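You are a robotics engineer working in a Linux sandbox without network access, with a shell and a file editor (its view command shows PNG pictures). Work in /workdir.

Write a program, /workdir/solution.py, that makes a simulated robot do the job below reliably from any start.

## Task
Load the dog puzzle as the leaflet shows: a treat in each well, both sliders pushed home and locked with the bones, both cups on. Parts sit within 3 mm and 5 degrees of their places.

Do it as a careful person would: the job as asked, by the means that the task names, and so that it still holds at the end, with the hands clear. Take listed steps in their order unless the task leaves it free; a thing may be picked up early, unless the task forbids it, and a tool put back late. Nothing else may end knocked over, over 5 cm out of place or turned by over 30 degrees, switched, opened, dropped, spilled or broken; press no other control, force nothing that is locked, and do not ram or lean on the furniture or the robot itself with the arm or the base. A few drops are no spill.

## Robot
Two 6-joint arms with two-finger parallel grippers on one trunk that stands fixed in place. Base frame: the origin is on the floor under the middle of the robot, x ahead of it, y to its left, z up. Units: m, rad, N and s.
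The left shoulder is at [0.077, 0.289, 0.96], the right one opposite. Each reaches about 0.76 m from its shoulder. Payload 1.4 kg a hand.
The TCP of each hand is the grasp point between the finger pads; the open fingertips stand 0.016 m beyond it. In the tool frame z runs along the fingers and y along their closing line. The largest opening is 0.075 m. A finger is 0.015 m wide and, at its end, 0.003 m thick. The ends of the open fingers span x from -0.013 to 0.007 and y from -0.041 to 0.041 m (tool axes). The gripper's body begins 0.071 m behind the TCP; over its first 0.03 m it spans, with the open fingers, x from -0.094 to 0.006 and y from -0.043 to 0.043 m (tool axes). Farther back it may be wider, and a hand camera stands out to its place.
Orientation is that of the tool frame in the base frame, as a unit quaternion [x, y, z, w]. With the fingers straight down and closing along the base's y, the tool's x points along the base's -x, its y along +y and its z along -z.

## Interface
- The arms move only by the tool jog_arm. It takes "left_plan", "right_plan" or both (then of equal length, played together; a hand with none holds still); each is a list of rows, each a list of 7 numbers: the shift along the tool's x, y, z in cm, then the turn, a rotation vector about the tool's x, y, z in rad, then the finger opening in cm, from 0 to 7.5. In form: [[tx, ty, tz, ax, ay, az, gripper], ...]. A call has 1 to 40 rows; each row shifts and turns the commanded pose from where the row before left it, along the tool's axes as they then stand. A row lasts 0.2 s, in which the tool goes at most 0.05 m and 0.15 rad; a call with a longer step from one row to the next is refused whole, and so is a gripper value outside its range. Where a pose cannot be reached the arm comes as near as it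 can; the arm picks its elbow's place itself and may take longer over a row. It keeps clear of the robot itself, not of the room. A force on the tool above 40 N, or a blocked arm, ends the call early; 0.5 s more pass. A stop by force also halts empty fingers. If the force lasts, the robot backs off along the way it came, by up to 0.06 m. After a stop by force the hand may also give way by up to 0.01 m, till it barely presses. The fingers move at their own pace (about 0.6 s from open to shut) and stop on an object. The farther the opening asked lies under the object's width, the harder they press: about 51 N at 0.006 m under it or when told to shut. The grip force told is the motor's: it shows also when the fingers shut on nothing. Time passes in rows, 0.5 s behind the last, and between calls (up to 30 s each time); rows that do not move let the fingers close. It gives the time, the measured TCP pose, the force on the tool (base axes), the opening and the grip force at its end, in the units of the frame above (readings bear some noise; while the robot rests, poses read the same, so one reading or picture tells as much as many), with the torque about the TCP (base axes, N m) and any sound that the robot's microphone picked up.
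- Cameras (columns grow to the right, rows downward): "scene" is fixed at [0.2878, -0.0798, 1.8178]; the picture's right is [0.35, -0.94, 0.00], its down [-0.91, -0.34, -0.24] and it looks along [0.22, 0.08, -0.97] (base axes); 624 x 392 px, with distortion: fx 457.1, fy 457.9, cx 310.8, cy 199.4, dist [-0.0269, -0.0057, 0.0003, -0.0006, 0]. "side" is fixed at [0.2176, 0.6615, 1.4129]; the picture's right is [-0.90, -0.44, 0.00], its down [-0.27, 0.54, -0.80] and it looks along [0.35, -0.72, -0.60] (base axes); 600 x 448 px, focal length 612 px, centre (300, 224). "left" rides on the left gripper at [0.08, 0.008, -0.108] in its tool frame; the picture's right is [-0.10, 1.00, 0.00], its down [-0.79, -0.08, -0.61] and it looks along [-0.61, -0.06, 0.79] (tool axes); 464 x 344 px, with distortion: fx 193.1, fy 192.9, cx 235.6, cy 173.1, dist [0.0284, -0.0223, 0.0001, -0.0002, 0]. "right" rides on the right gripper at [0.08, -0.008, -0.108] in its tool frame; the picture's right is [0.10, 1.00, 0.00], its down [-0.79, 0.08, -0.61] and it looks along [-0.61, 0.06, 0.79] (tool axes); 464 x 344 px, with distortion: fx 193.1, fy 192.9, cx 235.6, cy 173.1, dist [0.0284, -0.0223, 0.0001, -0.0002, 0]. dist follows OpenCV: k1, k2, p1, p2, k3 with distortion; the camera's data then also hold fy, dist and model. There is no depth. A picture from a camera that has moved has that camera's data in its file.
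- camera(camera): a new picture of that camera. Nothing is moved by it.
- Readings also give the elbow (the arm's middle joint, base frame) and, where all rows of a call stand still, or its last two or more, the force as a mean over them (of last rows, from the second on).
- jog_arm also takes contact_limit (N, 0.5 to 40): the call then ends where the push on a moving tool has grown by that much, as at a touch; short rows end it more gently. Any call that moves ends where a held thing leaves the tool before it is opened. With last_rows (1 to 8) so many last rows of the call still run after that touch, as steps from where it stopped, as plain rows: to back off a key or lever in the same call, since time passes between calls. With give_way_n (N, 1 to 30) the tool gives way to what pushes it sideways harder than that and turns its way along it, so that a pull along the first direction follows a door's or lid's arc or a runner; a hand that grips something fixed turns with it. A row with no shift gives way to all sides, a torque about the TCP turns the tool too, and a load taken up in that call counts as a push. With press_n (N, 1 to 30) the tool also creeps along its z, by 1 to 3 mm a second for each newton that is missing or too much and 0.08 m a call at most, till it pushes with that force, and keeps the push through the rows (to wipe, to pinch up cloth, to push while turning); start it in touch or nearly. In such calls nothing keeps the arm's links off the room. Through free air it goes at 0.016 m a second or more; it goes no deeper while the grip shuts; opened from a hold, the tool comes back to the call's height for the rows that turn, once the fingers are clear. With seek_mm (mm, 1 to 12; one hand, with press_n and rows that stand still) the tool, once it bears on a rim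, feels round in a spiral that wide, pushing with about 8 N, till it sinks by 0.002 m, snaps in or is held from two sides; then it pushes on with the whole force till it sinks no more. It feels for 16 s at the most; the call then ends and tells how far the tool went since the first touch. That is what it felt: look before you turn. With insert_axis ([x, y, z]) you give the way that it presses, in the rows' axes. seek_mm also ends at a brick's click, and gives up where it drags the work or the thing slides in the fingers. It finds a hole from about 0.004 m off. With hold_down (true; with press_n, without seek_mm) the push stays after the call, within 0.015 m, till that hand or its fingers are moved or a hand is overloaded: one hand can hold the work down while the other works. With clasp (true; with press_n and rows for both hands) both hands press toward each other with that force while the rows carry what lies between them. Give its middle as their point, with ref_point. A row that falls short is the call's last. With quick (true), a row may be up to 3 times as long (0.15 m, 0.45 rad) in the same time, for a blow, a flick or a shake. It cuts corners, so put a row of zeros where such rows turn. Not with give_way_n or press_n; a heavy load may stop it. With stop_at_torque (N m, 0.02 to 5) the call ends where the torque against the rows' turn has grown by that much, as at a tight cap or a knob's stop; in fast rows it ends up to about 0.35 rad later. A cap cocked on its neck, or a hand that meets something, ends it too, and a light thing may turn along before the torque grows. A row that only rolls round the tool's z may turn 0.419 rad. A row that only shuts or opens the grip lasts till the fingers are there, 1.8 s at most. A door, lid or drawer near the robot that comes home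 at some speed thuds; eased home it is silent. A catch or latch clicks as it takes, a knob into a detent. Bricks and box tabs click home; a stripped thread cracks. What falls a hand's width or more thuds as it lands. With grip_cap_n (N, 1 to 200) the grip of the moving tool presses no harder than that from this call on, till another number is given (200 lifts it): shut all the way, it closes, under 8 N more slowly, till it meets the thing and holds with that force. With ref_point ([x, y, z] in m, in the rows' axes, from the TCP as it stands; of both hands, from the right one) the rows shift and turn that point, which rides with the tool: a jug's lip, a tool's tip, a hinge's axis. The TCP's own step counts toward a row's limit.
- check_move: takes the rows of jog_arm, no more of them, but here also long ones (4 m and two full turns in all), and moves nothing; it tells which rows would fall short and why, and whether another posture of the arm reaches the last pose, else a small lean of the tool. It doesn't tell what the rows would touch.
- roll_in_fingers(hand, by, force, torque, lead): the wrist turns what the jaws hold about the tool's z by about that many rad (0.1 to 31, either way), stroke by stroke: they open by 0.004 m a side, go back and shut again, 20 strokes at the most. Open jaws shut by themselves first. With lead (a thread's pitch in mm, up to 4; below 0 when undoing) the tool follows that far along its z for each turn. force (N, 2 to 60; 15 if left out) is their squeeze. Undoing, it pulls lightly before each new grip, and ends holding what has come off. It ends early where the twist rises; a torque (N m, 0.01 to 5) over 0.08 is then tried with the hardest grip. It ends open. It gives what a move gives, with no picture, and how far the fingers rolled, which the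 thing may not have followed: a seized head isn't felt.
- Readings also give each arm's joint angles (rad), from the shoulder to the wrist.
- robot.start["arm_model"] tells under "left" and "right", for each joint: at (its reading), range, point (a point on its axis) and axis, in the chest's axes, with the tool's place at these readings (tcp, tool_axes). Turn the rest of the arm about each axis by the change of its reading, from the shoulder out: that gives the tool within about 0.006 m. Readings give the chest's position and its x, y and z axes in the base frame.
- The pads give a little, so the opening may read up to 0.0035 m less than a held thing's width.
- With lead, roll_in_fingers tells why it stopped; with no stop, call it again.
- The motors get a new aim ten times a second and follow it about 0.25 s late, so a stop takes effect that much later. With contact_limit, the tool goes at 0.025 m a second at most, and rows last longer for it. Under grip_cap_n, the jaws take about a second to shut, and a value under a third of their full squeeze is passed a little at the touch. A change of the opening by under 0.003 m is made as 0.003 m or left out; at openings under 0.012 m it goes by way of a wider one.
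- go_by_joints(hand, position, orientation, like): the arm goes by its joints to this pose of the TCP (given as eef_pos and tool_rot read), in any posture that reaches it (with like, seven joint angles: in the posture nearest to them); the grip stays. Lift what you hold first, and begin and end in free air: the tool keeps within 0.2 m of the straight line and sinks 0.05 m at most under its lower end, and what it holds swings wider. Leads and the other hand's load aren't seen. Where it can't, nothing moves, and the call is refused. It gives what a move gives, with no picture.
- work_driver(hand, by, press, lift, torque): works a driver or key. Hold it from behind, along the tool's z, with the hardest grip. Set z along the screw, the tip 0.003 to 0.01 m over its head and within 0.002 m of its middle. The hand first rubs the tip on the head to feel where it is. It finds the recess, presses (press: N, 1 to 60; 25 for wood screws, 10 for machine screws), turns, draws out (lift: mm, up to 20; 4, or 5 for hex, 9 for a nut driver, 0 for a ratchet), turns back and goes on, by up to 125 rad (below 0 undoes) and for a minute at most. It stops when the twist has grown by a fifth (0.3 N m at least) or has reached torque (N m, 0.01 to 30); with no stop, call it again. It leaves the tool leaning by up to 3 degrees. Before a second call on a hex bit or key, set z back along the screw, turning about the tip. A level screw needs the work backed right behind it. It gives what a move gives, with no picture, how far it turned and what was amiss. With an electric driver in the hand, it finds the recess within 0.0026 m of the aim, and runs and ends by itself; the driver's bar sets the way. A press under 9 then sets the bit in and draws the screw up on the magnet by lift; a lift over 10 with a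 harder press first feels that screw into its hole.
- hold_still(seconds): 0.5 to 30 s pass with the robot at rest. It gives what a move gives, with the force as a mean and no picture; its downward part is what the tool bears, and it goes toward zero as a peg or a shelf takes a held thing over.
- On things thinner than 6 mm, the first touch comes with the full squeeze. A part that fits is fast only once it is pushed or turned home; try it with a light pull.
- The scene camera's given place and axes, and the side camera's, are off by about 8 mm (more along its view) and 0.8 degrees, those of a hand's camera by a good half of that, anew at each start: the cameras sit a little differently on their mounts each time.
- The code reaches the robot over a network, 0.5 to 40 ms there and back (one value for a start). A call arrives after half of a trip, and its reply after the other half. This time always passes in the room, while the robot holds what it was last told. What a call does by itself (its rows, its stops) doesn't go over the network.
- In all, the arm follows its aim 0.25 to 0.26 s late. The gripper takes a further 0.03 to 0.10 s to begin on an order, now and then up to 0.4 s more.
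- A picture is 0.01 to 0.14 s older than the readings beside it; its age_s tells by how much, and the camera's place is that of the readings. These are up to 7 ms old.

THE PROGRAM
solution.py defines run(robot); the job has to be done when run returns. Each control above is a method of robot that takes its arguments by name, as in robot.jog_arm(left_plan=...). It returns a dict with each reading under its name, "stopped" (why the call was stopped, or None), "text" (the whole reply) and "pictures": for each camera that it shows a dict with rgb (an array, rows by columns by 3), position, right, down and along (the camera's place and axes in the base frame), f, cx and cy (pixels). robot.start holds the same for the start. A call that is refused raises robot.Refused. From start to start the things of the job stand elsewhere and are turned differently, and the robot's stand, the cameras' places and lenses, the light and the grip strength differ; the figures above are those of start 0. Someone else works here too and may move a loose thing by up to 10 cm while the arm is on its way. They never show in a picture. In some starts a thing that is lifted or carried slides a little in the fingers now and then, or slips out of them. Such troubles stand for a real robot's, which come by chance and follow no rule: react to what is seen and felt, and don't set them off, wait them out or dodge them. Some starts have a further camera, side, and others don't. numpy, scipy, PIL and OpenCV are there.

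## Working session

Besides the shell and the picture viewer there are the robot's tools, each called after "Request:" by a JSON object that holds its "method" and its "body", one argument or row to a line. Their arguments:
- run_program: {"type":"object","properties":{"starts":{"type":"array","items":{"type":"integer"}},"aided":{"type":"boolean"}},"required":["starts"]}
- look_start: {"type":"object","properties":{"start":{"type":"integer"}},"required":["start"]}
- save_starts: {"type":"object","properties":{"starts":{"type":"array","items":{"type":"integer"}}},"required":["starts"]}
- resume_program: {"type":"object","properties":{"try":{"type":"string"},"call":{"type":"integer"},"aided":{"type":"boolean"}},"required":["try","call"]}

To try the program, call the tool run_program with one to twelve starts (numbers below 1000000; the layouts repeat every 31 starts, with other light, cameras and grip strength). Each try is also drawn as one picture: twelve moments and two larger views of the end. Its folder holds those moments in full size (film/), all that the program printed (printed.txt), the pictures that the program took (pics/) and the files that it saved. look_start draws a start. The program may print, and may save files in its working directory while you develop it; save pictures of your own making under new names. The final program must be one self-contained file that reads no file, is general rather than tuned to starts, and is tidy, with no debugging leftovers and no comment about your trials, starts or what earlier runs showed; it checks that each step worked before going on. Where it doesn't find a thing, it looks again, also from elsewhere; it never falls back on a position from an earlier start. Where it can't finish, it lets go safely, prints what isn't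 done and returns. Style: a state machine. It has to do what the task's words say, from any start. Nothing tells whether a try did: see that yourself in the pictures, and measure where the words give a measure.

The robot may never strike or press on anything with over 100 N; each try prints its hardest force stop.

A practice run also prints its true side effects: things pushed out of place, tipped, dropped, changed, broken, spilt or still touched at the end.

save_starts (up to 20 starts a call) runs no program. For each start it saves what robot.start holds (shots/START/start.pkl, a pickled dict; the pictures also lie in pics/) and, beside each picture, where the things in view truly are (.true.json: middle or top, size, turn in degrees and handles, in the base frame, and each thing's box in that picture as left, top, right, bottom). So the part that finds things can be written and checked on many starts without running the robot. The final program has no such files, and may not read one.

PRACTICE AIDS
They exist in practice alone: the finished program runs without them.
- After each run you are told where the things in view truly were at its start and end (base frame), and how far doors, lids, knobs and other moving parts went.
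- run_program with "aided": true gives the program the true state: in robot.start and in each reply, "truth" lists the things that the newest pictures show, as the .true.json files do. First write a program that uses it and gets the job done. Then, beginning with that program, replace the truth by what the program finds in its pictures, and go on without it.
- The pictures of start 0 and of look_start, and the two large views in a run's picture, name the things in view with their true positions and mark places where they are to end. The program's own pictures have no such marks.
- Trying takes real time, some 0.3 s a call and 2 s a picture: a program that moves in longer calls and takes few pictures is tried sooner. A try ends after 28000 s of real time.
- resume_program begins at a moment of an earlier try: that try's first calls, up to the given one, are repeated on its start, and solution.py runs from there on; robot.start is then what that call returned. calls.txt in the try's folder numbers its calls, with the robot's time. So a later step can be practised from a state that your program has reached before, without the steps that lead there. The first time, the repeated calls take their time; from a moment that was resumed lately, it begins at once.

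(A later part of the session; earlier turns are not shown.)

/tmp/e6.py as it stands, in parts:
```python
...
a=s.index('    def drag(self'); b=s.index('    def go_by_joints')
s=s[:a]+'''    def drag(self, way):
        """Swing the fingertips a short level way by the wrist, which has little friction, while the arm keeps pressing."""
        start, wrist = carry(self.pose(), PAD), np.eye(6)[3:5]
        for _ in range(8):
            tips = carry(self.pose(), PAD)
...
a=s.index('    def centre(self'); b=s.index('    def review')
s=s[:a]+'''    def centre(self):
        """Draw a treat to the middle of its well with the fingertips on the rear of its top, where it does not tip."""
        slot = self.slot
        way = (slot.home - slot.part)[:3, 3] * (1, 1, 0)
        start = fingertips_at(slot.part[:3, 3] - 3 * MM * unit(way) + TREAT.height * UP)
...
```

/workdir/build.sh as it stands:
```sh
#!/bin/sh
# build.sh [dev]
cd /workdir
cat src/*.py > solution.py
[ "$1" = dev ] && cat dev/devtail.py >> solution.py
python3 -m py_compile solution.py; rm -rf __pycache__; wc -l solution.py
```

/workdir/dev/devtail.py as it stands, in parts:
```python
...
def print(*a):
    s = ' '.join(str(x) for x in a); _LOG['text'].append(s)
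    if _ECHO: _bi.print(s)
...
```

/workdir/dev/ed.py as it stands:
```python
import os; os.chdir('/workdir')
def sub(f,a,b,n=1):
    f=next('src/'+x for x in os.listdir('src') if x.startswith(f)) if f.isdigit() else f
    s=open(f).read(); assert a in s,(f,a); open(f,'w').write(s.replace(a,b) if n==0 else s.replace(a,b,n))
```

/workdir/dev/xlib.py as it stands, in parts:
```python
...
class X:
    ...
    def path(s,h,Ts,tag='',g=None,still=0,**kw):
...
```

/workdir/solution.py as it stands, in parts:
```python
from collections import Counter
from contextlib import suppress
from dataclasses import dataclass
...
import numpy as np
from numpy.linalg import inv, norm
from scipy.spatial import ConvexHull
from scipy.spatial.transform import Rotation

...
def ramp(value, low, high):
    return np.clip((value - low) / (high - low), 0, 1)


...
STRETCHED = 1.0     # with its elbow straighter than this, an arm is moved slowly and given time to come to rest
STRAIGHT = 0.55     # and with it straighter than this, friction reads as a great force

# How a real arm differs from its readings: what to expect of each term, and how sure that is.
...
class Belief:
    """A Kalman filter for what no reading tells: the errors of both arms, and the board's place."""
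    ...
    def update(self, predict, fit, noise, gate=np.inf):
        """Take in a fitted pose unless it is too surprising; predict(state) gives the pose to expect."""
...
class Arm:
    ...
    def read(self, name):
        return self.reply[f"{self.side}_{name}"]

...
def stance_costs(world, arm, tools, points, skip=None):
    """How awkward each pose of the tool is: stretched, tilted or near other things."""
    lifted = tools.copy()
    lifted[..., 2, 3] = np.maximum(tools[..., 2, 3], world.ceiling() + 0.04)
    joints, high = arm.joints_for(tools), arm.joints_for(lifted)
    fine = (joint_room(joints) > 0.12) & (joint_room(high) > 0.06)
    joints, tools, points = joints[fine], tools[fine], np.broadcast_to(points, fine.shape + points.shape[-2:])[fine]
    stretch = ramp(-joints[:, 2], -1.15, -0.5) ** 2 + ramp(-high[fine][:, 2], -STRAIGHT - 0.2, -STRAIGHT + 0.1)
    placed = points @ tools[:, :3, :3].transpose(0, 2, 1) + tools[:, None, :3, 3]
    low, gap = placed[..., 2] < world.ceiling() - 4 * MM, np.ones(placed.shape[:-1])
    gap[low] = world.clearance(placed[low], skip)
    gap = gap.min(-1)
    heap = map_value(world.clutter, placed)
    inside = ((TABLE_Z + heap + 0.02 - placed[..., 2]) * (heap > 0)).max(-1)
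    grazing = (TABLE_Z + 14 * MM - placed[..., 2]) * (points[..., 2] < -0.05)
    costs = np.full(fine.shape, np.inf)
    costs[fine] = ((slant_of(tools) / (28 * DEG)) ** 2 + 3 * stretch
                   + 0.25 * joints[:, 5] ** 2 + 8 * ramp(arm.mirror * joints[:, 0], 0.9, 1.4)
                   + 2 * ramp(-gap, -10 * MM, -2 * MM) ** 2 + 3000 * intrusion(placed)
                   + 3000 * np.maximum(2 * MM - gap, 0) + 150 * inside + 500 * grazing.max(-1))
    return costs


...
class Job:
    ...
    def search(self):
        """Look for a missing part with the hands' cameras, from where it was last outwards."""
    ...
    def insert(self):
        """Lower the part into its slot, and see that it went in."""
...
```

```bash
cd /workdir; sed -n 1,290p src/80_job.py
```

```text
# ---------------------------------------------------------------- the job

LOOSE_FIT = [5 * DEG] * 3 + [20 * MM] * 3
SCENE_ERROR = [0.9 * DEG] * 3 + [9 * MM, 9 * MM, 14 * MM]
PARKED = np.array([0.55, 0.0, 1.9, 1.1, 0.0, 0.0])
EMPTY = 8 * MM                  # fingers nearer than this hold nothing
MOST_VISITS = 16                # of one state, with no slot done in between


class State(Enum):
    SURVEY = auto()
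    CALIBRATE = auto()
    CHOOSE = auto()
    SEARCH = auto()
    APPROACH = auto()
    GRASP = auto()
    LIFT = auto()
    CARRY = auto()
    SET_DOWN = auto()
    INSERT = auto()
    RELEASE = auto()
    INSPECT = auto()
    PUSH = auto()
    CENTRE = auto()
    REVIEW = auto()
    RECOVER = auto()
    FINISH = auto()
    DONE = auto()


class Job:
    """The state machine. Each state has a method of its name, which gives the next state."""

    def __init__(self, robot):
        self.robot = robot
        self.belief = Belief()
        self.world = World(self.belief)
        self.arms = [Arm(robot, side, self.belief) for side in ("left", "right")]
        self.arm = None             # the arm that is out over the table
        self.scene_camera = None
        self.calibrated = self.reviewed = self.giving_up = False
        self.searched = False       # whether the last search found nothing
        self.board_seen = False     # in the last picture by a hand
        self.plan = None
        self.held = None            # the pose of the held part in the tool's frame
        self.taken = None           # the same, as it was when the part was taken or had last slid
        self.slot = None            # the slot that is being worked on
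        self.target = None          # where the held part goes: on the board if to a slot, else in the base frame
        self.clues = []             # parts that went missing, where they were last
        self.visits = Counter()

    def run(self, state=State.SURVEY):
        while state is not State.DONE:
            self.visits[state] += 1
            if self.visits[state] > MOST_VISITS:
                state = State.FINISH
            try:
                state = getattr(self, state.name.lower())()
            except (Trouble, self.robot.Refused) as trouble:
                print(f"{state.name.lower()} ended early: {trouble}")
                state = State.RECOVER

    # ------------------------------------------------------------ moving

    def hanging(self):
        """Points of the hand and of what it holds, in the tool's frame."""
        return OPEN_HAND if self.held is None else np.vstack([OPEN_HAND, carry(self.held, self.plan.thing.kind.corners)])

    def over(self, goal, extra=0.0):
        """The pose above a goal at which the hand and its load clear everything."""
        return hoisted(self.arm, goal, self.hanging(), self.world.ceiling() + extra)

    def rise(self):
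        arm = self.arm
        if carry(arm.pose(), self.hanging())[:, 2].min() < self.world.ceiling():
            arm.move(self.over(arm.pose(), 3 * MM))
        if not arm.aim_known:
            arm.go_by_joints(arm.joints)

    def travel(self, goal, opening=None):
        self.rise()
        if opening is not None:
            self.arm.opening = opening
        self.arm.follow(high_road(self.arm, goal, self.hanging(), self.world.ceiling()))
        if self.arm.joints[2] < STRETCHED:
            self.arm.rest()

    def park(self):
        if self.arm is not None:
            self.travel(self.arm.pose(joints=PARKED * (-self.arm.mirror, 1, 1, 1, 1, 1)))
        self.arm = None

    def use(self, arm):
        if arm is not self.arm:
            self.park()
        self.arm = arm

    def steer(self, aim, tolerance):
        """Bring the tool to the pose that aim(picture) gives, with a new picture after each move."""
        for _ in range(3):
            goal = aim(self.look())
            if self.arm.is_at(goal, 1.2 * tolerance):
                return
            self.arm.settle(goal, tolerance)

    def begin_stroke(self, starts, ends, costs, press=0.0):
        """Set the shut fingertips at the start of the handiest of some strokes over the board.

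        Gives that stroke's end, or None if the board was not where it should be.
        """
        board = self.belief.board()
        costs = [costs + 2 * (arm is not self.arm)
                 + sum(stance_costs(self.world, arm, board @ tools, SHUT_HAND, self.slot) for tools in (starts, ends))
                 for arm in self.arms]
        if np.min(costs) > 3 * BLOCKED_COST:
            raise Trouble(f"no room for the fingers at the {self.slot.name}")
        index, *which = np.unravel_index(np.argmin(costs), np.shape(costs))
        start, end = starts[tuple(which)], ends[tuple(which)]
        self.use(self.arms[index])
        self.travel(self.over(board @ start), WIDE_OPEN)
        self.look()
        if not self.board_seen or apart(board, self.belief.board())[0] > 4 * MM:
            return None
        board = self.belief.board()
        self.arm.grip(0, 10)
        self.arm.move(board @ raised(start, 6 * MM))
        self.arm.move(board @ raised(start, -press), pace=0.004, free=False)
        return board @ end

    # ------------------------------------------------------------ looking

    def look(self):
        """A picture by the working hand. Where it shows the board, it puts the belief right."""
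        arm, belief = self.arm, self.belief
        picture = arm.look()
        others = self.world.blockers(picture)
        if self.held is not None:
            others += bodies(self.plan.thing.kind, inv(arm.lens()) @ self.held)

        def predict(state):
            return inv(arm.pose(state) @ arm.lens(state)) @ belief.board(state)

        seen = predict(belief.mean)
        fit = Fit(seen)
        if picture.shows(carry(seen, BOARD_EDGES[:, :3]), others).sum() > 150:
            fit = fit_board(picture, seen, (6, 4, 3, 2, 2), LOOSE_FIT, others)
            if fit.share < 0.7:
                wide = (18, 14, 10, 7, 5, 3, 2, 2)
                fit = max(fit, fit_board(picture, seen, wide, LOOSE_FIT, others),
                          search_board(picture, belief.board()[:2, 3], (0.3, 0.3), wide, LOOSE_FIT, others),
                          key=lambda fit: fit.agree)
        self.board_seen = fit.agree > 90 and fit.share > 0.55
        if self.board_seen:
            noise = inv(fit.information + np.eye(6)) + np.diag(np.square([0.04 * DEG] * 3 + [0.1 * MM] * 3))
            if not belief.update(predict, fit, noise, 40):
                belief.put_board(picture.camera @ fit.seen)
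                belief.loosen(arm.index[WANDER], 0.004)
                belief.update(predict, fit, noise)
        picture.camera, picture.board = arm.pose() @ arm.lens(), belief.board()
        return picture

    def look_at(self, place, distance, slant, earlier=()):
        """A picture of a place from above, or None where no hand gets there."""
        holding = self.held is not None
        found = viewpoint(self.world, [self.arm] if holding else self.arms, self.arm, place, distance, slant, earlier)
        if found is None:
            return None
        self.use(found[0])
        self.travel(found[1], None if holding else WIDE_OPEN)
        return self.look()

    def check_hold(self, picture):
        """See that the part is still in the fingers, and fit it anew, for it may have slid."""
        if self.arm.read("opening") < EMPTY:
            raise Trouble("the fingers are empty")
        lens, kind = self.arm.lens(), self.plan.thing.kind
        anchor, spins = inv(lens) @ shift(PAD), bool(kind.period)

        def fit_from(slip, *sigma):
            guess = anchor @ from_twist(slip) @ shift(-PAD) @ self.taken
            return fit_part(picture, kind, guess, (5, 3, 2, 2), np.repeat([DEG, MM], 3) * sigma, anchor)

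        fit = fit_from(np.zeros(6), 0.3, 0.7, 0.3 + 3 * spins, 0.7, 0.5, 0.5)
        if fit.merit < SURE:
            steps = [step for step in np.diag([0, 0.2, 0.2 * spins, 4 * MM, 0, 4 * MM]) if step.any()]
            slid = best_fit(fit_from(slip, 1, 4, 0.5 + 6 * spins, 2, 0.7, 1.5)
                            for slip in [np.zeros(6)] + [sign * step for sign in (1, -1, 2, -2) for step in steps])
            if slid.merit > fit.merit + 0.15 + 0.5 * apart(fit.seen, slid.seen)[1]:
                fit, self.taken = slid, lens @ slid.seen
        if fit.merit > LIKELY:
            self.held = between(self.taken, lens @ fit.seen, 0.4 if kind.part is TREAT else 1)

    # ------------------------------------------------------------ what is next

    def open_slots(self):
        """The slots that the leaflet's present step still lacks."""
        todo = [slot for slot in self.world.slots if not slot.done]
        return [slot for slot in todo if slot.kind is todo[0].kind]

    def berths(self, kind, aside=False):
        """Where a part may go next. Going by way of the table costs more each time."""
        world = self.world
        goals = [] if aside else righting_berths(world, kind) if kind in FALLEN else slot_berths(world, self.open_slots())
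        return goals + spot_berths(world, self.arms, kind, goals, RELAY_COST * (1 + self.visits[State.SET_DOWN]))

    # ------------------------------------------------------------ the states

    def survey(self):
        """With the hands out of the way, find the board, the tray and the parts in the scene camera's picture."""
        for arm in self.arms:
            if not self.calibrated or arm is self.arm:
                self.arm = arm
                self.park()
        world, picture = self.world, Picture(self.robot.camera(camera="scene")["pictures"]["scene"])
        if self.scene_camera is not None:
            picture.camera = self.scene_camera
        level = [0.2 * DEG, 0.2 * DEG, 5 * DEG, 20 * MM, 20 * MM, 0.2 * MM if self.scene_camera is not None else 10 * MM]
        fit = search_board(picture, REGION_MIDDLE, REGION_HALF, (6, 4, 3, 2), level)
        if fit.agree < 150:
            return State.SURVEY
        board = picture.camera @ fit.seen
        distance, angle = apart(board, self.belief.board())
        if not self.calibrated:
            self.belief.put_board(board)
            return State.CALIBRATE
        if self.scene_camera is None:
            board = self.belief.board()
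            fit = fit_board(picture, fit.seen, (3, 2, 2), SCENE_ERROR, anchor=np.eye(4), prior=inv(picture.told) @ board)
            picture.camera = self.scene_camera = board @ inv(fit.seen)
        elif distance > 4 * MM or angle > 2 * DEG:
            self.belief.put_board(board)
        world.map_table(picture)
        world.take_stock(picture)
        return State.CHOOSE

    def calibrate(self):
        """Each hand looks at the board from several sides, which shows how its readings are off."""
        stances = [(0, 15, 0, 0.15), (70, 5, 8, 0.11), (0, 30, -10, 0.10), (-70, 5, -8, 0.11), (0, 0, 10, 0.09)]
        for arm in reversed(self.arms):
            self.use(arm)
            for roll, tilt, sway, height in stances:
                middle = self.belief.board()[:3, 3]
                facing = about(2, arm.bearing(middle))
                matrix = facing @ about(1, -tilt * DEG) @ about(0, sway * DEG) @ about(2, roll * DEG) @ DOWNWARD
                views = [pose(matrix, middle + height * UP - 0.03 * matrix[:, 0] - back * facing[:, 0])
                         for back in np.arange(0, 0.5, 0.02)]
                view = next((view for view in views if arm.reaches(view, 0.2) and view[0, 3] < 0.55), None)
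                if view is None:
                    continue
                self.travel(view, WIDE_OPEN)
                fingers = fit_fingers(self.look(), inv(arm.lens()), arm.read("opening"))
                if fingers.share > 0.6:
                    self.belief.update(lambda state: inv(arm.lens(state)), fingers,
                                       np.diag(np.square([1, 1, 1, 1.5 * MM, 0.5 * MM, 1.5 * MM])), 40)
        self.calibrated = True
        return State.SURVEY

    def choose(self):
        """Take the next step of the leaflet, with the handiest part, arm and grasp."""
        world, slots = self.world, self.open_slots()
        if not slots:
            return State.FINISH if self.reviewed else State.REVIEW
        if self.giving_up:
            return State.FINISH
        things = [thing for thing in world.loose if thing.kind.part is slots[0].kind
                  and (thing.score >= CONFIRMED or all(gap_between(snag, thing.pose) > 0.025 for snag in world.snags))]
        for slot, thing in product(slots, things):
            part = inv(self.belief.board()) @ thing.pose
            if slot.part is None and thing.kind is slot.kind and gap_between(part, slot.entry) < 0.01 and slot.seats(part):
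                slot.part = part
                world.loose.remove(thing)
        self.slot = next((slot for slot in slots if slot.part is not None), None)
        if self.slot is not None:
            return State.INSPECT
        if not things:
            return State.SEARCH if self.arm is None else State.SURVEY
        things = [thing for thing in things if thing.kind in FALLEN][:1] or things
        berths = self.berths(things[0].kind)
        self.plan = best_plan(world, self.arms, things, berths)
        if self.plan.cost > BLOCKED_COST:
            self.plan = make_way(world, self.arms, self.plan, berths)
        return State.APPROACH if self.plan.cost < 4 * BLOCKED_COST else State.SEARCH

    def search(self):
        """Look for a missing part with the hands' cameras, from where it was last outwards."""
        world, part = self.world, self.open_slots()[0].kind
        lost = [thing.pose[:2, 3] for thing in self.clues[::-1] if thing.kind.part is part]
        clues = lost + [REGION_MIDDLE if world.tray is None else world.tray[:2, 3]]
```

```bash
cd /workdir; sed -n 291,560p src/80_job.py; cat dev/devtail.py
```

```text
        grid = list(product(np.arange(0.28, 0.75, 0.13), np.arange(-0.39, 0.45, 0.13)))

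        def seen():
            return sum(thing.kind.part is part and thing.merit > 0 for thing in world.loose)

        known = seen()
        for place in sorted(clues + grid, key=lambda place: norm(np.subtract(clues, place), axis=1).min()):
            place = np.r_[place, TABLE_Z]
            picture = None if map_value(world.clutter, place) > 0.06 else self.look_at(place, 0.14, 0)
            if picture is None:
                continue
            for on_board in (False, True):
                world.scan(picture, place[:2], 0.09, on_board)
            may_lie = self.searched or any(norm(place[:2] - clue) < 0.2 for clue in lost)
            for patch in sorted(product((-0.06, 0, 0.06), repeat=2), key=norm):
                if may_lie and seen() <= known:
                    world.scan_fallen(picture, part, place[:2] + patch)
            if seen() > known:
                self.clues, self.searched = [], False
                return State.CHOOSE
        first, self.searched = not self.searched, True
        return State.SURVEY if first else State.FINISH

    def approach(self):
        """Go over the part and see that it is where and how it was, and what stands round it."""
        world, plan = self.world, self.plan
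        self.use(plan.arm)
        expected = Thing(plan.thing.kind, plan.thing.pose)
        hover = self.over(expected.pose @ plan.grasp, 10 * MM)
        world.snags.append(hover)
        self.travel(hover, WIDE_OPEN)
        picture = self.look()
        same = [thing for thing in world.scan(picture, expected.pose[:2, 3], 0.08)
                if thing.kind is expected.kind and gap_between(thing.pose, expected.pose) < 0.03]
        if same:
            world.snags.pop()
        else:
            self.clues.append(expected)
            world.loose = [thing for thing in world.loose if thing is not plan.thing]
        if expected.kind in FALLEN or all(thing.merit < 0.4 for thing in same):
            world.scan_fallen(picture, expected.kind.part, expected.pose[:2, 3])
        if not same or any(thing not in world.loose for thing in same):
            return State.SURVEY
        self.plan = best_plan(world, self.arms, same, self.berths(expected.kind, plan.aside), 5)
        self.plan.aside = plan.aside
        distance, angle = apart(hover, self.over(self.plan.thing.pose @ self.plan.grasp, 10 * MM))
        if self.plan.cost > 4 * BLOCKED_COST:
            return State.CHOOSE
        return State.GRASP if self.plan.arm is self.arm and distance < 0.025 and angle < 25 * DEG else State.APPROACH

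    def grasp(self):
        arm, plan, thing = self.arm, self.plan, self.plan.thing
        hold, goal = HOLDS[thing.kind], thing.pose @ plan.grasp

        def aim(picture):
            if not self.world.confirm(picture, thing) or gap_between(goal, thing.pose @ plan.grasp) > 12 * MM:
                raise Trouble(f"the {thing.kind.name} is not between the fingers")
            return thing.pose @ plan.grasp

        self.world.snags.append(goal)
        arm.grip(plan.width + hold.loose)
        arm.lower(self.over(goal), goal)
        self.steer(aim, 1.5 * MM)
        arm.grip(0, hold.force)
        if not EMPTY < arm.read("opening") < plan.width + hold.spare:
            arm.grip(plan.width + hold.loose)
            raise Trouble(f"the fingers did not close on the {thing.kind.name}")
        self.world.snags.pop()
        self.world.loose.remove(thing)
        self.held = inv(arm.pose()) @ thing.pose
        self.held = self.taken = shift(0, -carry(self.held, carry(plan.grasp, PAD))[1], 0) @ self.held
        return State.LIFT

    def lift(self):
        self.rise()
        self.check_hold(self.look())
        return State.CARRY

    def carry(self):
        """Bring the part over its slot, or over a free spot if it has to be taken anew."""
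        world, arm, kind = self.world, self.arm, self.plan.thing.kind
        points, options = hand_points(self.plan.width + HOLDS[kind].release), []
        for berth in self.berths(kind, self.plan.aside):
            frames = berth.frames()
            costs = berth.costs + berth_costs(world, arm, berth, frames @ inv(self.held), points)
            options.append((costs.min(), berth.slot, frames[costs.argmin()]))
        cost, self.slot, frame = min(options, key=lambda option: option[0])
        if not np.isfinite(cost):
            self.slot, frame = None, world.standing(kind, self.plan.thing.pose)
        board, held = self.belief.board(), self.held
        self.travel(self.over(frame @ inv(held)))
        picture = self.look()
        self.check_hold(picture)
        if apart(held, self.held)[1] > 6 * DEG:
            return State.CARRY
        if self.slot is None:
            self.target = frame
            picture.blockers += bodies(kind, inv(arm.lens()) @ self.held)
            crowded = any(gap_between(frame, thing.pose) < kind.radius + thing.kind.radius
                          for thing in world.scan(picture, frame[:2, 3], 0.06))
            return State.CARRY if crowded or apart(board, self.belief.board())[0] > 10 * MM else State.SET_DOWN
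        self.target = inv(board) @ frame
        if not self.board_seen:
            self.look_at(board[:3, 3], 0.14, 0)
            return State.CARRY
        return State.CARRY if apart(frame, self.belief.board() @ self.target)[0] > 6 * MM else State.INSERT

    def set_down(self):
        goal = self.target @ inv(self.held)
        self.arm.lower(raised(goal, 8 * MM))
        self.arm.move(raised(goal, -3 * MM), pace=0.004, free=False)
        return State.RELEASE

    def insert(self):
        """Lower the part into its slot, and see that it went in."""
        arm, slot, tries = self.arm, self.slot, self.visits[State.INSERT] - 1

        def tool(part):
            return self.belief.board() @ part @ inv(self.held)

        def aim(picture):
            self.check_hold(picture)
            if not self.board_seen or norm(arm.miss(tool(steps[0]))) > 15 * MM:
                raise Trouble(f"the slot is not under the {slot.kind.name}")
            return tool(steps[0])

        steps = [self.target]
        if slot.kind is not TREAT:
            closing = unit((self.target @ inv(self.held))[:3, 1] * (1, 1, 0))
            directions = [closing, -closing, np.cross(UP, closing), np.cross(closing, UP)]
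            if slot.kind is SLIDER:
                directions = [unit(np.array([-0.45 * np.sign(slot.home[0, 3]), side, 0])) for side in (1, -1)]
            lean = 0 if slot.kind is BONE and not tries else LEAN
            ways = [way_in(slot, self.target, direction, lean) for direction in directions]
            costs = stance_costs(self.world, arm, tool(np.array(ways)[:, 2]), hand_points(arm.read("opening")))
            order = np.argsort(costs + 3 * (np.arange(len(ways)) > 1))
            steps = ways[order[tries % max(1, (costs < costs.min() + 10).sum())]]
        arm.lower(tool(steps[0]))
        self.steer(aim, (1.0 if slot.kind is TREAT else 1.3) * MM)
        if slot.kind is TREAT:
            return State.RELEASE
        for step in steps[1:]:
            arm.move(tool(step), pace=0.003, free=False)
        self.check_hold(self.look())
        if slot.misfit(inv(self.belief.board()) @ arm.pose() @ self.held, self.target[2, 3]) < 1.5:
            return State.RELEASE
        self.plan.aside = tries % 3 == 2
        return State.LIFT

    def release(self):
        arm, thing = self.arm, self.plan.thing
        arm.grip(max(arm.read("opening"), self.plan.width) + HOLDS[thing.kind].release)
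        thing.pose, self.held = arm.pose() @ self.held, None
        if self.slot is None:
            if thing.kind in FALLEN and tilt_of(thing.pose) > 30 * DEG:
                thing.kind, thing.pose = thing.kind.becomes, thing.pose @ thing.kind.own @ inv(thing.kind.becomes.own)
            thing.pose = self.world.standing(thing.kind, thing.pose)
            self.world.loose.append(thing)
        else:
            self.slot.part = self.slot.entry
        self.rise()
        return State.CHOOSE

    def inspect(self):
        """See how the part lies in its slot; where in doubt, from other sides too."""
        slot, sightings, eyes = self.slot, [], []
        while len(eyes) < 3:
            place = carry(self.belief.board() @ slot.part, 0.6 * slot.kind.height * UP)
            picture = self.look_at(place, 0.07, 0 if slot.kind is TREAT else 30 * DEG, eyes)
            if picture is None:
                break
            eyes.append(picture.camera[:3, 3])
            merit, part = self.world.find_in_slot(picture, slot)
            if self.board_seen and merit > LIKELY:
                sightings.append((merit + 0.3 * slot.seats(part), part))
                if slot.seats(part) or len(sightings) > 1:
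                    break
        if not sightings:
            self.clues.append(Thing(slot.kind, self.belief.board() @ slot.part))
            slot.part = None
            return State.SEARCH
        slot.part = max(sightings, key=lambda sighting: sighting[0])[1]
        if not slot.seats(slot.part):
            self.world.loose.append(Thing(slot.kind, self.belief.board() @ slot.part))
            slot.part = None
        elif slot.at_home(slot.part, self.visits[State.CENTRE]) or self.visits[State.CENTRE] > 10:
            slot.done = True
            self.visits.clear()
        else:
            return State.PUSH if slot.kind is SLIDER else State.CENTRE
        return State.CHOOSE

    def push(self):
        """Slide the slider home with the fingertips behind its knob, a little harder at each try."""
        slot, tools = self.slot, HOLDS[SLIDER].grasps
        way = unit((slot.home - slot.entry)[:3, 3])
        points = SHUT_HAND @ np.swapaxes(tools[..., :3, :3], -1, -2) + tools[..., None, :3, 3]
        ahead = np.where(points[..., 2] < SLIDER.height + 2 * MM, points @ way, 0).max(-1)
        touching = pose(about(2, 0 * ahead), -(ahead[..., None] + KNOB_RADIUS) * way) @ tools
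        start = flat(slot.part[0, 3], *slot.home[1:3, 3]) @ shift(-8 * MM * way)
        end = slot.home @ shift(min(1 + 4 * self.visits[State.PUSH], 16) * MM * way)
        goal = self.begin_stroke(start @ touching, end @ touching, (ahead / (8 * MM)) ** 2)
        if goal is not None:
            self.arm.move(goal, pace=0.006, free=False)
            self.arm.move(shift(-12 * MM * self.belief.board()[:3, :3] @ way) @ goal, free=False)
            self.rise()
            slot.part = slot.home
        return State.INSPECT

    def centre(self):
        """Draw a treat to the middle of its well with the fingertips on the rear of its top, where it does not tip."""
        slot = self.slot
        way = (slot.home - slot.part)[:3, 3] * (1, 1, 0)
        start = fingertips_at(slot.part[:3, 3] - 3 * MM * unit(way) + TREAT.height * UP)
        if self.begin_stroke(start, shift(way) @ start, 0, 4.5 * MM) is not None:
            trailing = min(0.8 + 0.5 * self.visits[State.CENTRE], 3.5) * MM
            self.arm.drag(self.belief.board()[:3, :3] @ (way + trailing * unit(way)))
            self.rise()
        return State.INSPECT

    def review(self):
        """Have the parts that a passing hand could have moved inspected once more."""
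        self.reviewed = True
        for slot in self.world.slots:
            slot.done = slot.kind in (TREAT, SLIDER)
        return State.CHOOSE

    def recover(self):
        if self.arm is None:
            return State.SURVEY
        if self.held is not None and self.arm.read("opening") > EMPTY:
            return State.LIFT
        if self.held is None:
            self.rise()
            return State.SURVEY
        self.clues.append(Thing(self.plan.thing.kind, self.arm.pose() @ self.held))
        self.held = None
        return State.SEARCH if self.plan.thing.kind.part is self.open_slots()[0].kind else State.RECOVER

    def finish(self):
        """Put down what is still held, take the hand away and tell how things stand."""
        first, self.giving_up = not self.giving_up, True
        if self.held is not None and first:
            self.plan.aside = True
            self.visits.clear()
            return State.LIFT
        with suppress(Trouble, self.robot.Refused):
            if self.held is not None:
                self.target = self.world.standing(self.plan.thing.kind, self.arm.pose() @ self.held)
                self.slot = None
                self.set_down()
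                self.release()
            self.park()
        missing = [slot.name for slot in self.world.slots if not (slot.done and slot.at_home(slot.part))]
        print("Not done: " + ", ".join(missing) if missing else "The puzzle is loaded.")
        return State.DONE


def run(robot):
    Job(robot).run()


# ======== DEV ONLY
import pickle as _pk, time as _time, traceback as _tb, builtins as _bi, io as _io
np.set_printoptions(linewidth=200, suppress=True, precision=1)
_LOG = dict(calls=[], fits=[], states=[], text=[])
_ECHO = False
def print(*a):
    s = ' '.join(str(x) for x in a); _LOG['text'].append(s)
    if _ECHO: _bi.print(s)
class _Rec:
    def __init__(s, r): s.r = r; s.start = r.start; s.Refused = r.Refused; s.npic = 0; s.clock = 0
    def __getattr__(s, name):
        f = getattr(s.r, name)
        def g(**k):
            o = f(**k); d = dict(o); d.pop('text', None) if 'press_n' not in k and not o.get('stopped') else None
            s.clock = o.get('clock', s.clock)
            if d.get('pictures'):
                s.npic += 1
                d['pictures'] = {n: {**p, 'rgb': cv2.imencode('.webp', np.asarray(p['rgb']), [cv2.IMWRITE_WEBP_QUALITY, 101])[1] if _KEEP else None} for n, p in d['pictures'].items()}
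            _LOG['calls'].append((name, k, d))
            if o.get('stopped'): print('  !! stopped', o['stopped'])
            return o
        return g
_KEEP = False
def _snap(job):
    r = job.robot; job.robot = None
    for a in job.arms: a.robot = None; a.reply = {k: v for k, v in a.reply.items() if k not in ('pictures', 'truth', 'text')}
    f = _io.BytesIO(); P = _pk.Pickler(f); G = {id(globals()[n]): n for n in ('TREAT','SLIDER','BONE','CUP','Job','Arm','Belief','World','Thing','Slot','Plan')}
    try: return _flatten(job, {})
    finally:
        job.robot = r
        for a in job.arms: a.robot = r
def _flatten(o, memo):
    if isinstance(o, Kind): return ('K', FALLEN.index(o) if o in FALLEN else o.name)
    if isinstance(o, (Job, Arm, Belief, World, Thing, Slot, Plan, Lag)):
        if id(o) in memo: return ('R', id(o))
        memo[id(o)] = 1
        return ('O', type(o).__name__, id(o), {k: _flatten(v, memo) for k, v in vars(o).items()})
    if isinstance(o, list): return ('L', [_flatten(v, memo) for v in o])
    if isinstance(o, Counter): return ('C', {k.name: v for k, v in o.items()}, 'C')
    if isinstance(o, np.ndarray): return ('V', o.astype(np.float16) if o.size > 10000 else o.astype(np.float32) if o.size > 5000 else o.copy())
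    return ('V', o)
def _restore(t, memo):
    if t[0] == 'K': return FALLEN[t[1]] if isinstance(t[1], int) else next(k for k in KINDS if k.name == t[1])
    if t[0] == 'R': return memo[t[1]]
    if t[0] == 'C': return Counter({State[k]: v for k, v in t[1].items()})
    if t[0] == 'L': return [_restore(v, memo) for v in t[1]]
    if t[0] == 'V': return t[1].astype(float) if isinstance(t[1], np.ndarray) and t[1].dtype.kind == 'f' else t[1]
    o = memo[t[2]] = object.__new__(globals()[t[1]])
    for k, v in t[3].items(): setattr(o, k, _restore(v, memo))
    return o
def _wrap_state(name):
    f = getattr(Job, name)
    def g(s):
        import zlib
        _LOG['states'].append((len(_LOG['calls']), name, zlib.compress(_pk.dumps(_snap(s)), 1)))
        print(f'[{len(_LOG["states"])-1}] call {len(_LOG["calls"])} t={s.robot.clock:.0f} {name.upper()}')
        o = f(s)
        if name in ('choose', 'approach') and s.plan is not None and o in (State.APPROACH, State.GRASP):
            p = s.plan; T = p.thing.pose @ p.grasp
            print(f'    plan {p.cost:.1f} {p.arm.side} {p.thing.kind.name} {p.thing.pose[:3,3]*1000} tilt {np.degrees(np.arcsin(-T[2,0])):.0f} yaw {np.degrees(yaw_of(T))%360-180:.0f} w {p.width*1000:.0f}', 'ASIDE' if p.aside else '')
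        if name == 'carry' and o is not State.CARRY: print('    to', s.slot.name if s.slot else s.target[:3, 3] * 1000)
        if name == 'survey' and o is State.CHOOSE:
            print('    board', s.belief.board()[:2, 3] * 1000, round(yaw_of(s.belief.board()) / DEG, 1), 'tray', None if s.world.tray is None else s.world.tray[:2, 3] * 1000, ' '.join(f'{t.kind.name[0]}({t.pose[0,3]*1000:.0f},{t.pose[1,3]*1000:.0f}){t.score:.2f}' for t in s.world.loose))
        return o
    setattr(Job, name, g)
for _s in State:
    if _s is not State.DONE: _wrap_state(_s.name.lower())
def _wrap_fit(name):
    f = globals()[name]
    def g(picture, *a, **k):
        o = f(picture, *a, **k); kind = a[0].name if isinstance(a[0], Kind) else name[4:]
        _LOG['fits'].append((len(_LOG['calls']) - 1, kind, a[1] if isinstance(a[0], Kind) else a[0], o.seen.astype(np.float32), o.agree, o.share, picture.camera, o.merit))
        return o
    globals()[name] = g
for _n in ('fit_board', 'fit_part', 'fit_fingers'): _wrap_fit(_n)
_look = Job.look
def _look2(s):
    _LOG['out'] = -yaw_of(s.belief.board())
    A = s.arm; before = (A.pose() @ A.lens(), s.belief.board()); n = len(_LOG['fits']); p = _look(s)
    F = [f for f in _LOG['fits'][n:] if f[1] == 'board']; f = max(F, key=lambda f: f[4]) if F else None
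    if s.board_seen:
        d = to_twist(inv(inv(before[1]) @ before[0]) @ inv(s.belief.board()) @ p.camera)
        print(f'    pic {len(_LOG["calls"])-1} board {f[4]} {f[5]:.2f} jump {norm(d[:3])/DEG:.2f}deg {norm(d[3:])/MM:.1f}mm' + (f' BOARD MOVED {apart(before[1], s.belief.board())[0]/MM:.0f}' if apart(before[1], s.belief.board())[0] > .003 else ''))
    else: print(f'    pic {len(_LOG["calls"])-1} no board' + (f' ({f[4]} {f[5]:.2f})' if f else ''))
    return p
Job.look = _look2
_UN = np.repeat([DEG, MM], 3)
_ch = Job.check_hold
def _ch2(s, p):
    b = s.held; n = len(_LOG['fits']); _ch(s, p); F = _LOG['fits'][n:]; f = max(F, key=lambda f: f[7])
    t = f'    held {f[4]} m{f[7]:.2f} n{len(F)} {to_twist(shift(-PAD) @ s.held @ inv(b) @ shift(PAD)) / _UN}'
    if s.slot is not None and s.target is not None:
        o = to_twist(inv(s.target) @ inv(s.belief.board()) @ s.arm.pose() @ s.held) / _UN
        if norm(o[3:]) < 30: t += f' off {o}'
    print(t)
Job.check_hold = _ch2
_tr = World.track
def _tr2(s, p, t, *a, **k):
    b = t.pose; n = len(_LOG['fits']); o = _tr(s, p, t, *a, **k); F = _LOG['fits'][n:]
    if F: f = max(F, key=lambda f: f[7]); print(f'    track {t.kind.name} {b[:2,3]*1000} {"ok" if o else "NO"} {f[4]} m{f[7]:.2f} n{len(F)} {(t.pose-b)[:3,3]*1000} tilt {tilt_of(t.pose)/DEG:.1f}')
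    return o
World.track = _tr2
_cf = World.confirm
def _cf2(s, p, t):
    b = t.pose; n = len(_LOG['fits']); o = _cf(s, p, t); F = _LOG['fits'][n:]
    f = max(F, key=lambda f: f[7]); print(f'    confirm {t.kind.name} {b[:2,3]*1000} {"ok" if o else "NO"} {f[4]} m{f[7]:.2f} n{len(F)} {(t.pose-b)[:3,3]*1000} tilt {tilt_of(t.pose)/DEG:.1f}')
    return o
World.confirm = _cf2
_fs = World.find_in_slot
def _fs2(s, p, slot):
    m, part = _fs(s, p, slot); e = inv(s.belief.board() @ slot.home) @ p.camera
    print(f'    inslot {slot.name} m{m:.2f} {to_twist(inv(slot.home) @ part) / _UN} seats {slot.seats(part)} slant {np.degrees(np.arccos(unit(e[:3,3])[2])):.0f}'); return m, part
World.find_in_slot = _fs2
_grip = Arm.grip
def _grip2(s, *a, **k):
    _grip(s, *a, **k); print(f'    grip {s.opening*1000:.1f} -> {s.read("opening")*1000:.1f} F {s.read("gripper_force")}')
Arm.grip = _grip2
_follow = Arm.follow
def _follow2(s, path, *a, **k):
    goal = s.pose(joints=path[-1]); _follow(s, path, *a, **k); d = s.pose()
    print(f'    move {s.side[0]} to {goal[:3,3]*1000} err {(d-goal)[:3,3]*1000} {apart(d,goal)[1]/DEG:.2f}deg F {s.read("force")} op {s.read("opening")*1000:.1f}')
Arm.follow = _follow2
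def _verdict(r):
    T = r.camera(camera='scene').get('truth')
    if not T: return
    b = next(t for t in T if 'board' in t['name']); B = flat(*b['centre'][:2], .774, b['yaw'] * DEG); out = []; bad = 0
    seen = {}
    for n, k, o in _LOG['calls']:
        TT = o.get('truth') or []; bb = next((t for t in TT if 'board' in t['name']), None)
        for t in TT:
            if bb and 'treat' in t['name']:
                loc = carry(inv(flat(*bb['centre'][:2], .774, bb['yaw'] * DEG)), t['centre'])
                for sl in board_slots()[:4]:
                    d = norm((loc - sl.home[:3, 3])[:2]) / MM
                    if d < 12: seen[sl.name] = f't{d:.0f}' + ('!' if d > 3 or 5 < t['tilt'] < 175 else '')
    out += list(seen.values()); bad += len(seen) < 4 or '!' in ''.join(out)
    for sl in board_slots():
        C = [(norm((carry(inv(B), t['centre']) - sl.home[:3, 3])[:2]) / MM, t) for t in T if sl.kind.name in t['name']]
        if sl.kind is TREAT or sl.kind.name in _SKIP: continue
        d, t = min(C, key=lambda c: c[0]) if C else (999, None)
        if t is None: out.append(sl.kind.name[0] + '?'); bad += 1; continue
        dz = t['foot_top_z'][0] / MM - 774 - sl.home[2, 3] / MM; yaw = wrap(t['yaw'] * DEG - yaw_of(B), np.pi) / DEG if sl.kind.period else 0
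        ok = d < 2.5 and abs(dz) < 1.6 and t['tilt'] < 3 and abs(yaw) < 4.1; bad += not ok
        out.append(f'{sl.kind.name[0]}{d:.0f}/{yaw:.0f}' + ('' if ok else f'!z{dz:.0f}t{t["tilt"]}'))
    print('END truth', 'OK' if not bad else 'BAD', ' '.join(out))
_DROP = {}
_carry = Job.carry
def _carry2(s):
    kind = s.plan.thing.kind; todo = _DROP.get(kind.name)
    if not todo or s.visits[State.SET_DOWN] or s.plan.aside or sum(sl.done for sl in s.world.slots) in _DROP.setdefault('at', []): return _carry(s)
    angle = todo.pop(0) * DEG; _DROP['at'].append(sum(sl.done for sl in s.world.slots)); arm = s.arm; opts = []
    axis = unit(inv(s.held)[:3, 1] * (1, 1, 0))
    for spot in free_spots(s.world, CUP, 3):
        for h in np.arange(0.025, 0.13, 0.01):
            for sign in (1, -1):
                T = raised(spot, h) @ pose(about(2, YAWS)) @ pose(rot(sign * angle * axis)) @ shift(0, 0, -kind.height / 2) @ inv(s.held)
                c = stance_costs(s.world, arm, T, OPEN_HAND) + 300 * h; opts.append((c.min(), h, T[c.argmin()]))
    c, h, T = min(opts, key=lambda o: o[0]); print(f'    DROP {kind.name} cost {c:.0f} h {h:.3f}')
    if c > 100: return _carry(s)
    s.travel(s.over(T)); arm.move(T); arm.grip(WIDE_OPEN); arm.move(s.over(T, 0.01)); arm.grip(0); raise Trouble('dropped on purpose')
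Job.carry = _carry2
_sf = World.scan_fallen
def _sf2(s, *a):
    b = list(s.loose); _sf(s, *a)
    for t in s.loose:
        if t not in b: print(f'    FALLEN {FALLEN.index(t.kind)} {t.pose[:3,3]*1000} yaw {yaw_of(t.pose)/DEG:.0f} m{t.merit:.2f}')
World.scan_fallen = _sf2
_OFF = 0
_slots = board_slots
_rp = release_pose
def release_pose(slot):
    if not _OFF or slot.kind is not TREAT: return _rp(slot)
    a = (len(slot.name) * 2.1 + _LOG['start']['left_eef_pos'][0] * 1000) % 6.283
    if 'channel' in slot.name and 'left' in slot.name: a = _LOG.get('out', 0)
    return shift(_OFF * MM * np.cos(a), _OFF * MM * np.sin(a), 0) @ _rp(slot)
_RESUME = None
_SKIP = ()
def run(robot):
    t0 = _time.process_time(); r = _Rec(robot)
    _LOG['start'] = {**robot.start, 'pictures': {n: {**p, 'rgb': np.asarray(p['rgb'])[::8, ::8].copy()} for n, p in robot.start.get('pictures', {}).items()}}
    try:
        if _RESUME:
            import zlib, base64
            job = _restore(_pk.loads(zlib.decompress(base64.b64decode(_RESUME[1]))), {}); job.robot = r
            for a in job.arms: a.robot = r
            job.run(State[_RESUME[0].upper()])
        else:
            job = Job(r)
            job.world.slots = [sl for sl in job.world.slots if sl.kind.name not in _SKIP]
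            job.reviewed = 'cup' in _SKIP; job.run()
        for a in job.arms: print(a.side, (a.errors() * 1000).round(1).tolist(), a.lag.terms * 1000)
    except Exception:
        print(_tb.format_exc())
    finally:
        try: _verdict(r)
        except Exception: print(_tb.format_exc())
        print(f'END cpu {_time.process_time()-t0:.0f}s clock {r.clock} calls {len(_LOG["calls"])} pics {r.npic}')
        if not _ECHO:
            open('log.txt', 'w').write('\n'.join(_LOG['text'])); _pk.dump(_LOG, open('log.pkl', 'wb'))
            _bi.print('\n'.join(t for t in _LOG['text'] if t.startswith(('END', 'Not', 'The', 'Trace')) or 'early' in t)[-500:])
```

```bash
cd /workdir; ls runs | tail -15; ls runs/027_start146 runs/027_start146/film; du -sh runs; df -h . | tail -1; cat dev/e3.py; python3 -c "import numpy, scipy; print(numpy.__version__, scipy.__version__)"; python3 -m pyflakes --version
```

```text
025_start144
025_start145
026_start138
027_start138
027_start146
027_start147
027_start148
027_start149
027_start150
027_start151
027_start152
027_start153
027_start154
027_start169
027_start175
runs/027_start146:
calls.txt
film
film.png
log.pkl
log.txt
pics
printed.txt
solution.py

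runs/027_start146/film:
00_0s.png
01_37s.png
02_78s.png
03_110s.png
04_163s.png
05_225s.png
06_313s.png
07_438s.png
08_606s.png
09_710s.png
10_834s.png
11_914s.png
2.3G	runs
/dev/vda        252G  3.9G   78G   5% /
from lib import *
np.set_printoptions(precision=2, suppress=True)
for d in sorted(sum((glob.glob('/workdir/runs/'+p+'*') for p in sys.argv[1:]),[])):
    R=Run(os.path.basename(d)); S=R.L['states']
    for k in range(len(S)-1):
        if S[k][1]!='lift': continue
        j=R.job(k); a=j.arm; out=[]
        for cap in (0.55,0.75):
            STRAIGHT=cap; globals()['STRAIGHT']=cap
            T=j.over(a.pose(),3*MM); out.append((a.joints_for(T)[2],slant_of(T)/DEG,T[2,3]*1000))
        if out[0][0]<.75: print(os.path.basename(d),k,j.plan.thing.kind.name,a.side,f'from {a.joints[2]:.2f} t{slant_of(a.pose())/DEG:.0f}',np.array(out).ravel())
2.3.5 1.16.1
python3.13: No module named pyflakes
```

```bash
cd /workdir/dev; sed -n 1,40p lib.py; sed -i 's/STRAIGHT=cap; globals()\[.STRAIGHT.\]=cap/hoisted.__globals__["STRAIGHT"]=cap/' e3.py; PYTHONPATH=/workdir/dev timeout 500 python3 e3.py 027_start175 025_start144 027_start146 027_start147 027_start148 027_start149
```

```text
import glob,pickle,sys,os,time
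for _f in sorted(glob.glob('/workdir/src/*.py')): exec(compile(open(_f).read(),_f,'exec'))
np.set_printoptions(linewidth=200,suppress=True,precision=2)
from vis import mont,pics
def shot(i): return pickle.load(open(f'/workdir/shots/{i}/start.pkl','rb'))
def draw(pic,sets,c=None,r=50,s=360):
    if c is None: c=sets[0].mean(0)
    c=np.array(c,float); k=s/(2*r)
    im=cv2.warpAffine(np.asarray(pic.data['rgb']),np.array([[k,0,s/2-k*c[0]],[0,k,s/2-k*c[1]]]),(s,s),flags=cv2.INTER_CUBIC)
    for uv,col in zip(sets,[(255,0,255),(0,0,255),(255,255,0),(255,0,0)]):
        for u in (uv-c)*k+s/2: cv2.circle(im,tuple(np.clip(u*16,-1e5,1e5).astype(int)),14,col,-1,cv2.LINE_AA,4)
    return im
import zlib
_t=open('/workdir/dev/devtail.py').read()
exec(_t[_t.index('def _restore'):_t.index('def _wrap_state')])
def U(o,h):
    s=-1 if h=='left' else 1; u=np.array(o[h+'_joint angles'])[[0,1,3,4,5,6]]; return np.array([s*u[0],u[1],u[2],u[3],s*(u[4]-np.pi/2),s*u[5]])
class Run:
    def __init__(s,name):
        s.dir=sorted(glob.glob(f'/workdir/runs/{name}*'))[0]; s.L=pickle.load(open(s.dir+'/log.pkl','rb')); s.calls=s.L['calls']; s.fits=s.L['fits']
        idx=[i for i,c in enumerate(s.calls) if c[0]=='camera']
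        files=[f for f in sorted(glob.glob(s.dir+'/pics/*.png'),key=lambda f:int(os.path.basename(f).split('_')[0])) if not os.path.basename(f).startswith('000')]
        s.files=dict(zip(idx,files[-len(idx):])); s.idx=idx
    def cam(s,i): return s.calls[i][1]['camera']
    def data(s,i):
        p=dict(s.calls[i][2]['pictures'][s.cam(i)]); p['rgb']=cv2.imread(s.files[i])[...,::-1].copy(); return p
    def job(s,k): return _restore(pickle.loads(zlib.decompress(s.L['states'][k][2])),{})
    def job_after(s,i): return s.job(next((k for k,x in enumerate(s.L['states']) if x[0]>i),len(s.L['states'])-1))
    def reply(s,i): return next(c[2] for c in s.calls[i::-1] if c[0]!='camera')
    def pic(s,i):
        p=Picture(s.data(i)); j=s.job_after(i); c=s.cam(i)
        if c in('left','right'):
            a=j.arms[c=='right']; a.joints=U(s.reply(i),c); p.camera=a.pose()@a.lens(); p.lens=a.lens()
            F=[f for f in s.fits if f[0]==i and f[1]!='fingers' and f[1]!='board']
            if F: p.camera=F[-1][6]
            p.blockers=[planes_of(x)@a.lens() for x in hand_pieces(s.reply(i)[c+'_opening'])]
        elif j.scene_camera is not None and c=='scene': p.camera=j.scene_camera
        return p
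    def show(s,i,kinds=None,c=None,r=None,size=464,last=False):
        p=s.pic(i); K={k.name:k for k in KINDS}; sets=[]Traceback (most recent call last):
  File "/workdir/dev/e3.py", line 1, in <module>
    from lib import *
  File "/workdir/dev/lib.py", line 2, in <module>
    for _f in sorted(glob.glob('/workdir/src/*.py')): exec(compile(open(_f).read(),_f,'exec'))
                                                      ~~~~^^^^^^^^^^^^^^^^^^^^^^^^^^^^^^^^^^^^
  File "/workdir/src/10_geometry.py", line 7, in <module>
    import cv2
ModuleNotFoundError: No module named 'cv2'
```

```bash
cd /workdir/dev; echo $PYTHONPATH; timeout 500 python3 e3.py 027_start175 025_start144 027_start146 027_start147 027_start148 027_start149
```

```text
025_start144 133 bone right from 0.89 t21 [  0.63  21.09 855.71   0.79  23.   855.86]
025_start144 136 bone right from 0.69 t12 [  0.63  13.64 857.59   0.79  15.42 857.43]
025_start144 152 cup right from 0.93 t28 [  0.71  27.85 856.28   0.78  28.84 856.56]
025_start144 164 cup right from 0.88 t42 [  0.59  42.12 876.98   0.75  44.11 877.48]
025_start144 167 cup right from 0.72 t32 [  0.65  35.29 880.97   0.81  37.29 879.96]
027_start147 118 bone left from 0.88 t15 [  0.73  14.58 854.42   0.79  15.49 854.47]
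027_start149 129 cup right from 0.91 t28 [  0.63  27.89 877.57   0.77  29.82 878.19]
027_start175 75 slider left from 0.84 t28 [  0.7   27.51 831.64   0.76  28.51 831.9 ]
027_start175 102 bone right from 0.94 t21 [  0.74  20.82 854.64   0.81  21.77 854.69]
027_start175 134 cup right from 0.87 t42 [  0.6   42.29 877.75   0.75  44.29 878.3 ]
027_start175 137 cup right from 0.72 t34 [  0.62  36.16 881.88   0.78  38.15 880.89]
```

```bash
cd /workdir; cat > /tmp/edit.py <<'EOF'
import sys; sys.path.insert(0,'/workdir/dev')
from ed import *
sub('10', 'from collections import Counter\n', '''"""Loads the dog puzzle in the leaflet's order: treats, sliders, bones, cups.

The scene camera tells roughly what lies where. The hands' cameras then fit models of the board and the parts to
edges in their pictures, which also shows how far the soft arms are from their readings. A state machine (Job) takes
one part at a time, sets it into its place, looks at the result and puts right what is amiss.
"""
from collections import Counter
''')
sub('10', 'from scipy.spatial import ConvexHull\n', 'from scipy.spatial import ConvexHull, QhullError\n')
sub('50', '''STRAIGHT = 0.55     # and with it straighter than this, friction reads as a great force
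''', '''STRAIGHT = 0.75     # and with it straighter than this, the elbow may stick and friction reads as a great force
''')
sub('70', 'ramp(-high[fine][:, 2], -STRAIGHT - 0.2, -STRAIGHT + 0.1)', 'ramp(-high[fine][:, 2], -STRAIGHT, -STRAIGHT + 0.3)')
sub('80', '''            except (Trouble, self.robot.Refused) as trouble:
''', '''            except self.troubles as trouble:
''')
sub('80', '''        with suppress(Trouble, self.robot.Refused):
''', '''        with suppress(*self.troubles):
''')
sub('80', '''        self.robot = robot
        self.belief = Belief()
''', '''        self.robot = robot
        self.troubles = (Trouble, robot.Refused, LinAlgError, QhullError)
        self.belief = Belief()
''')
sub('10', 'from numpy.linalg import inv, norm', 'from numpy.linalg import LinAlgError, inv, norm')
EOF
python3 /tmp/edit.py; grep -n STRAIGHT src/*; ./build.sh
cat > dev/unused.py <<'EOF'
import ast,collections,re
s=open('/workdir/solution.py').read(); t=ast.parse(s)
loads=collections.Counter(); stores=set()
for n in ast.walk(t):
    if isinstance(n,ast.Name): (loads.update([n.id]) if isinstance(n.ctx,ast.Load) else stores.add(n.id))
    elif isinstance(n,ast.Attribute): (loads.update([n.attr]) if isinstance(n.ctx,ast.Load) else stores.add(n.attr))
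    elif isinstance(n,(ast.FunctionDef,ast.ClassDef)): stores.add(n.name)
    elif isinstance(n,ast.arg): stores.add(n.arg)
    elif isinstance(n,ast.alias): stores.add(n.asname or n.name)
print('never read:',sorted(x for x in stores if not loads[x]))
for f in ast.walk(t):
    if isinstance(f,ast.FunctionDef):
        L={n.id for n in ast.walk(f) if isinstance(n,ast.Name) and isinstance(n.ctx,ast.Load)}
        S={n.id for n in ast.walk(f) if isinstance(n,ast.Name) and isinstance(n.ctx,ast.Store)}|{a.arg for a in f.args.args}
        if S-L-{'_','self'}: print(f.name,S-L-{'_','self'})
print('max line',max(map(len,s.splitlines())), 'over 125:',sum(len(l)>125 for l in s.splitlines()))
print([l.strip() for l in s.splitlines() if re.search(r'print\(|open\(|truth|start \d|trial|pickle',l)])
EOF
python3 dev/unused.py
```

```text
src/50_arm.py:11:STRAIGHT = 0.75     # and with it straighter than this, the elbow may stick and friction reads as a great force
src/70_plan.py:98:    stretch = ramp(-joints[:, 2], -1.15, -0.5) ** 2 + ramp(-high[fine][:, 2], -STRAIGHT, -STRAIGHT + 0.3)
src/70_plan.py:253:    return frames[np.minimum(arm.joints_for(frames)[:, 2], STRAIGHT).argmax()]
2142 solution.py
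never read: ['_', 'approach', 'calibrate', 'choose', 'finish', 'inspect', 'lift', 'push', 'recover', 'review', 'search', 'survey']
face_seen {'ray'}
max line 129 over 125: 4
['print(f"{state.name.lower()} ended early: {trouble}")', 'print("Not done: " + ", ".join(missing) if missing else "The puzzle is loaded.")']
```

```bash
cd /workdir; cp -r src bak/src_028
```

```text
(no output)
```

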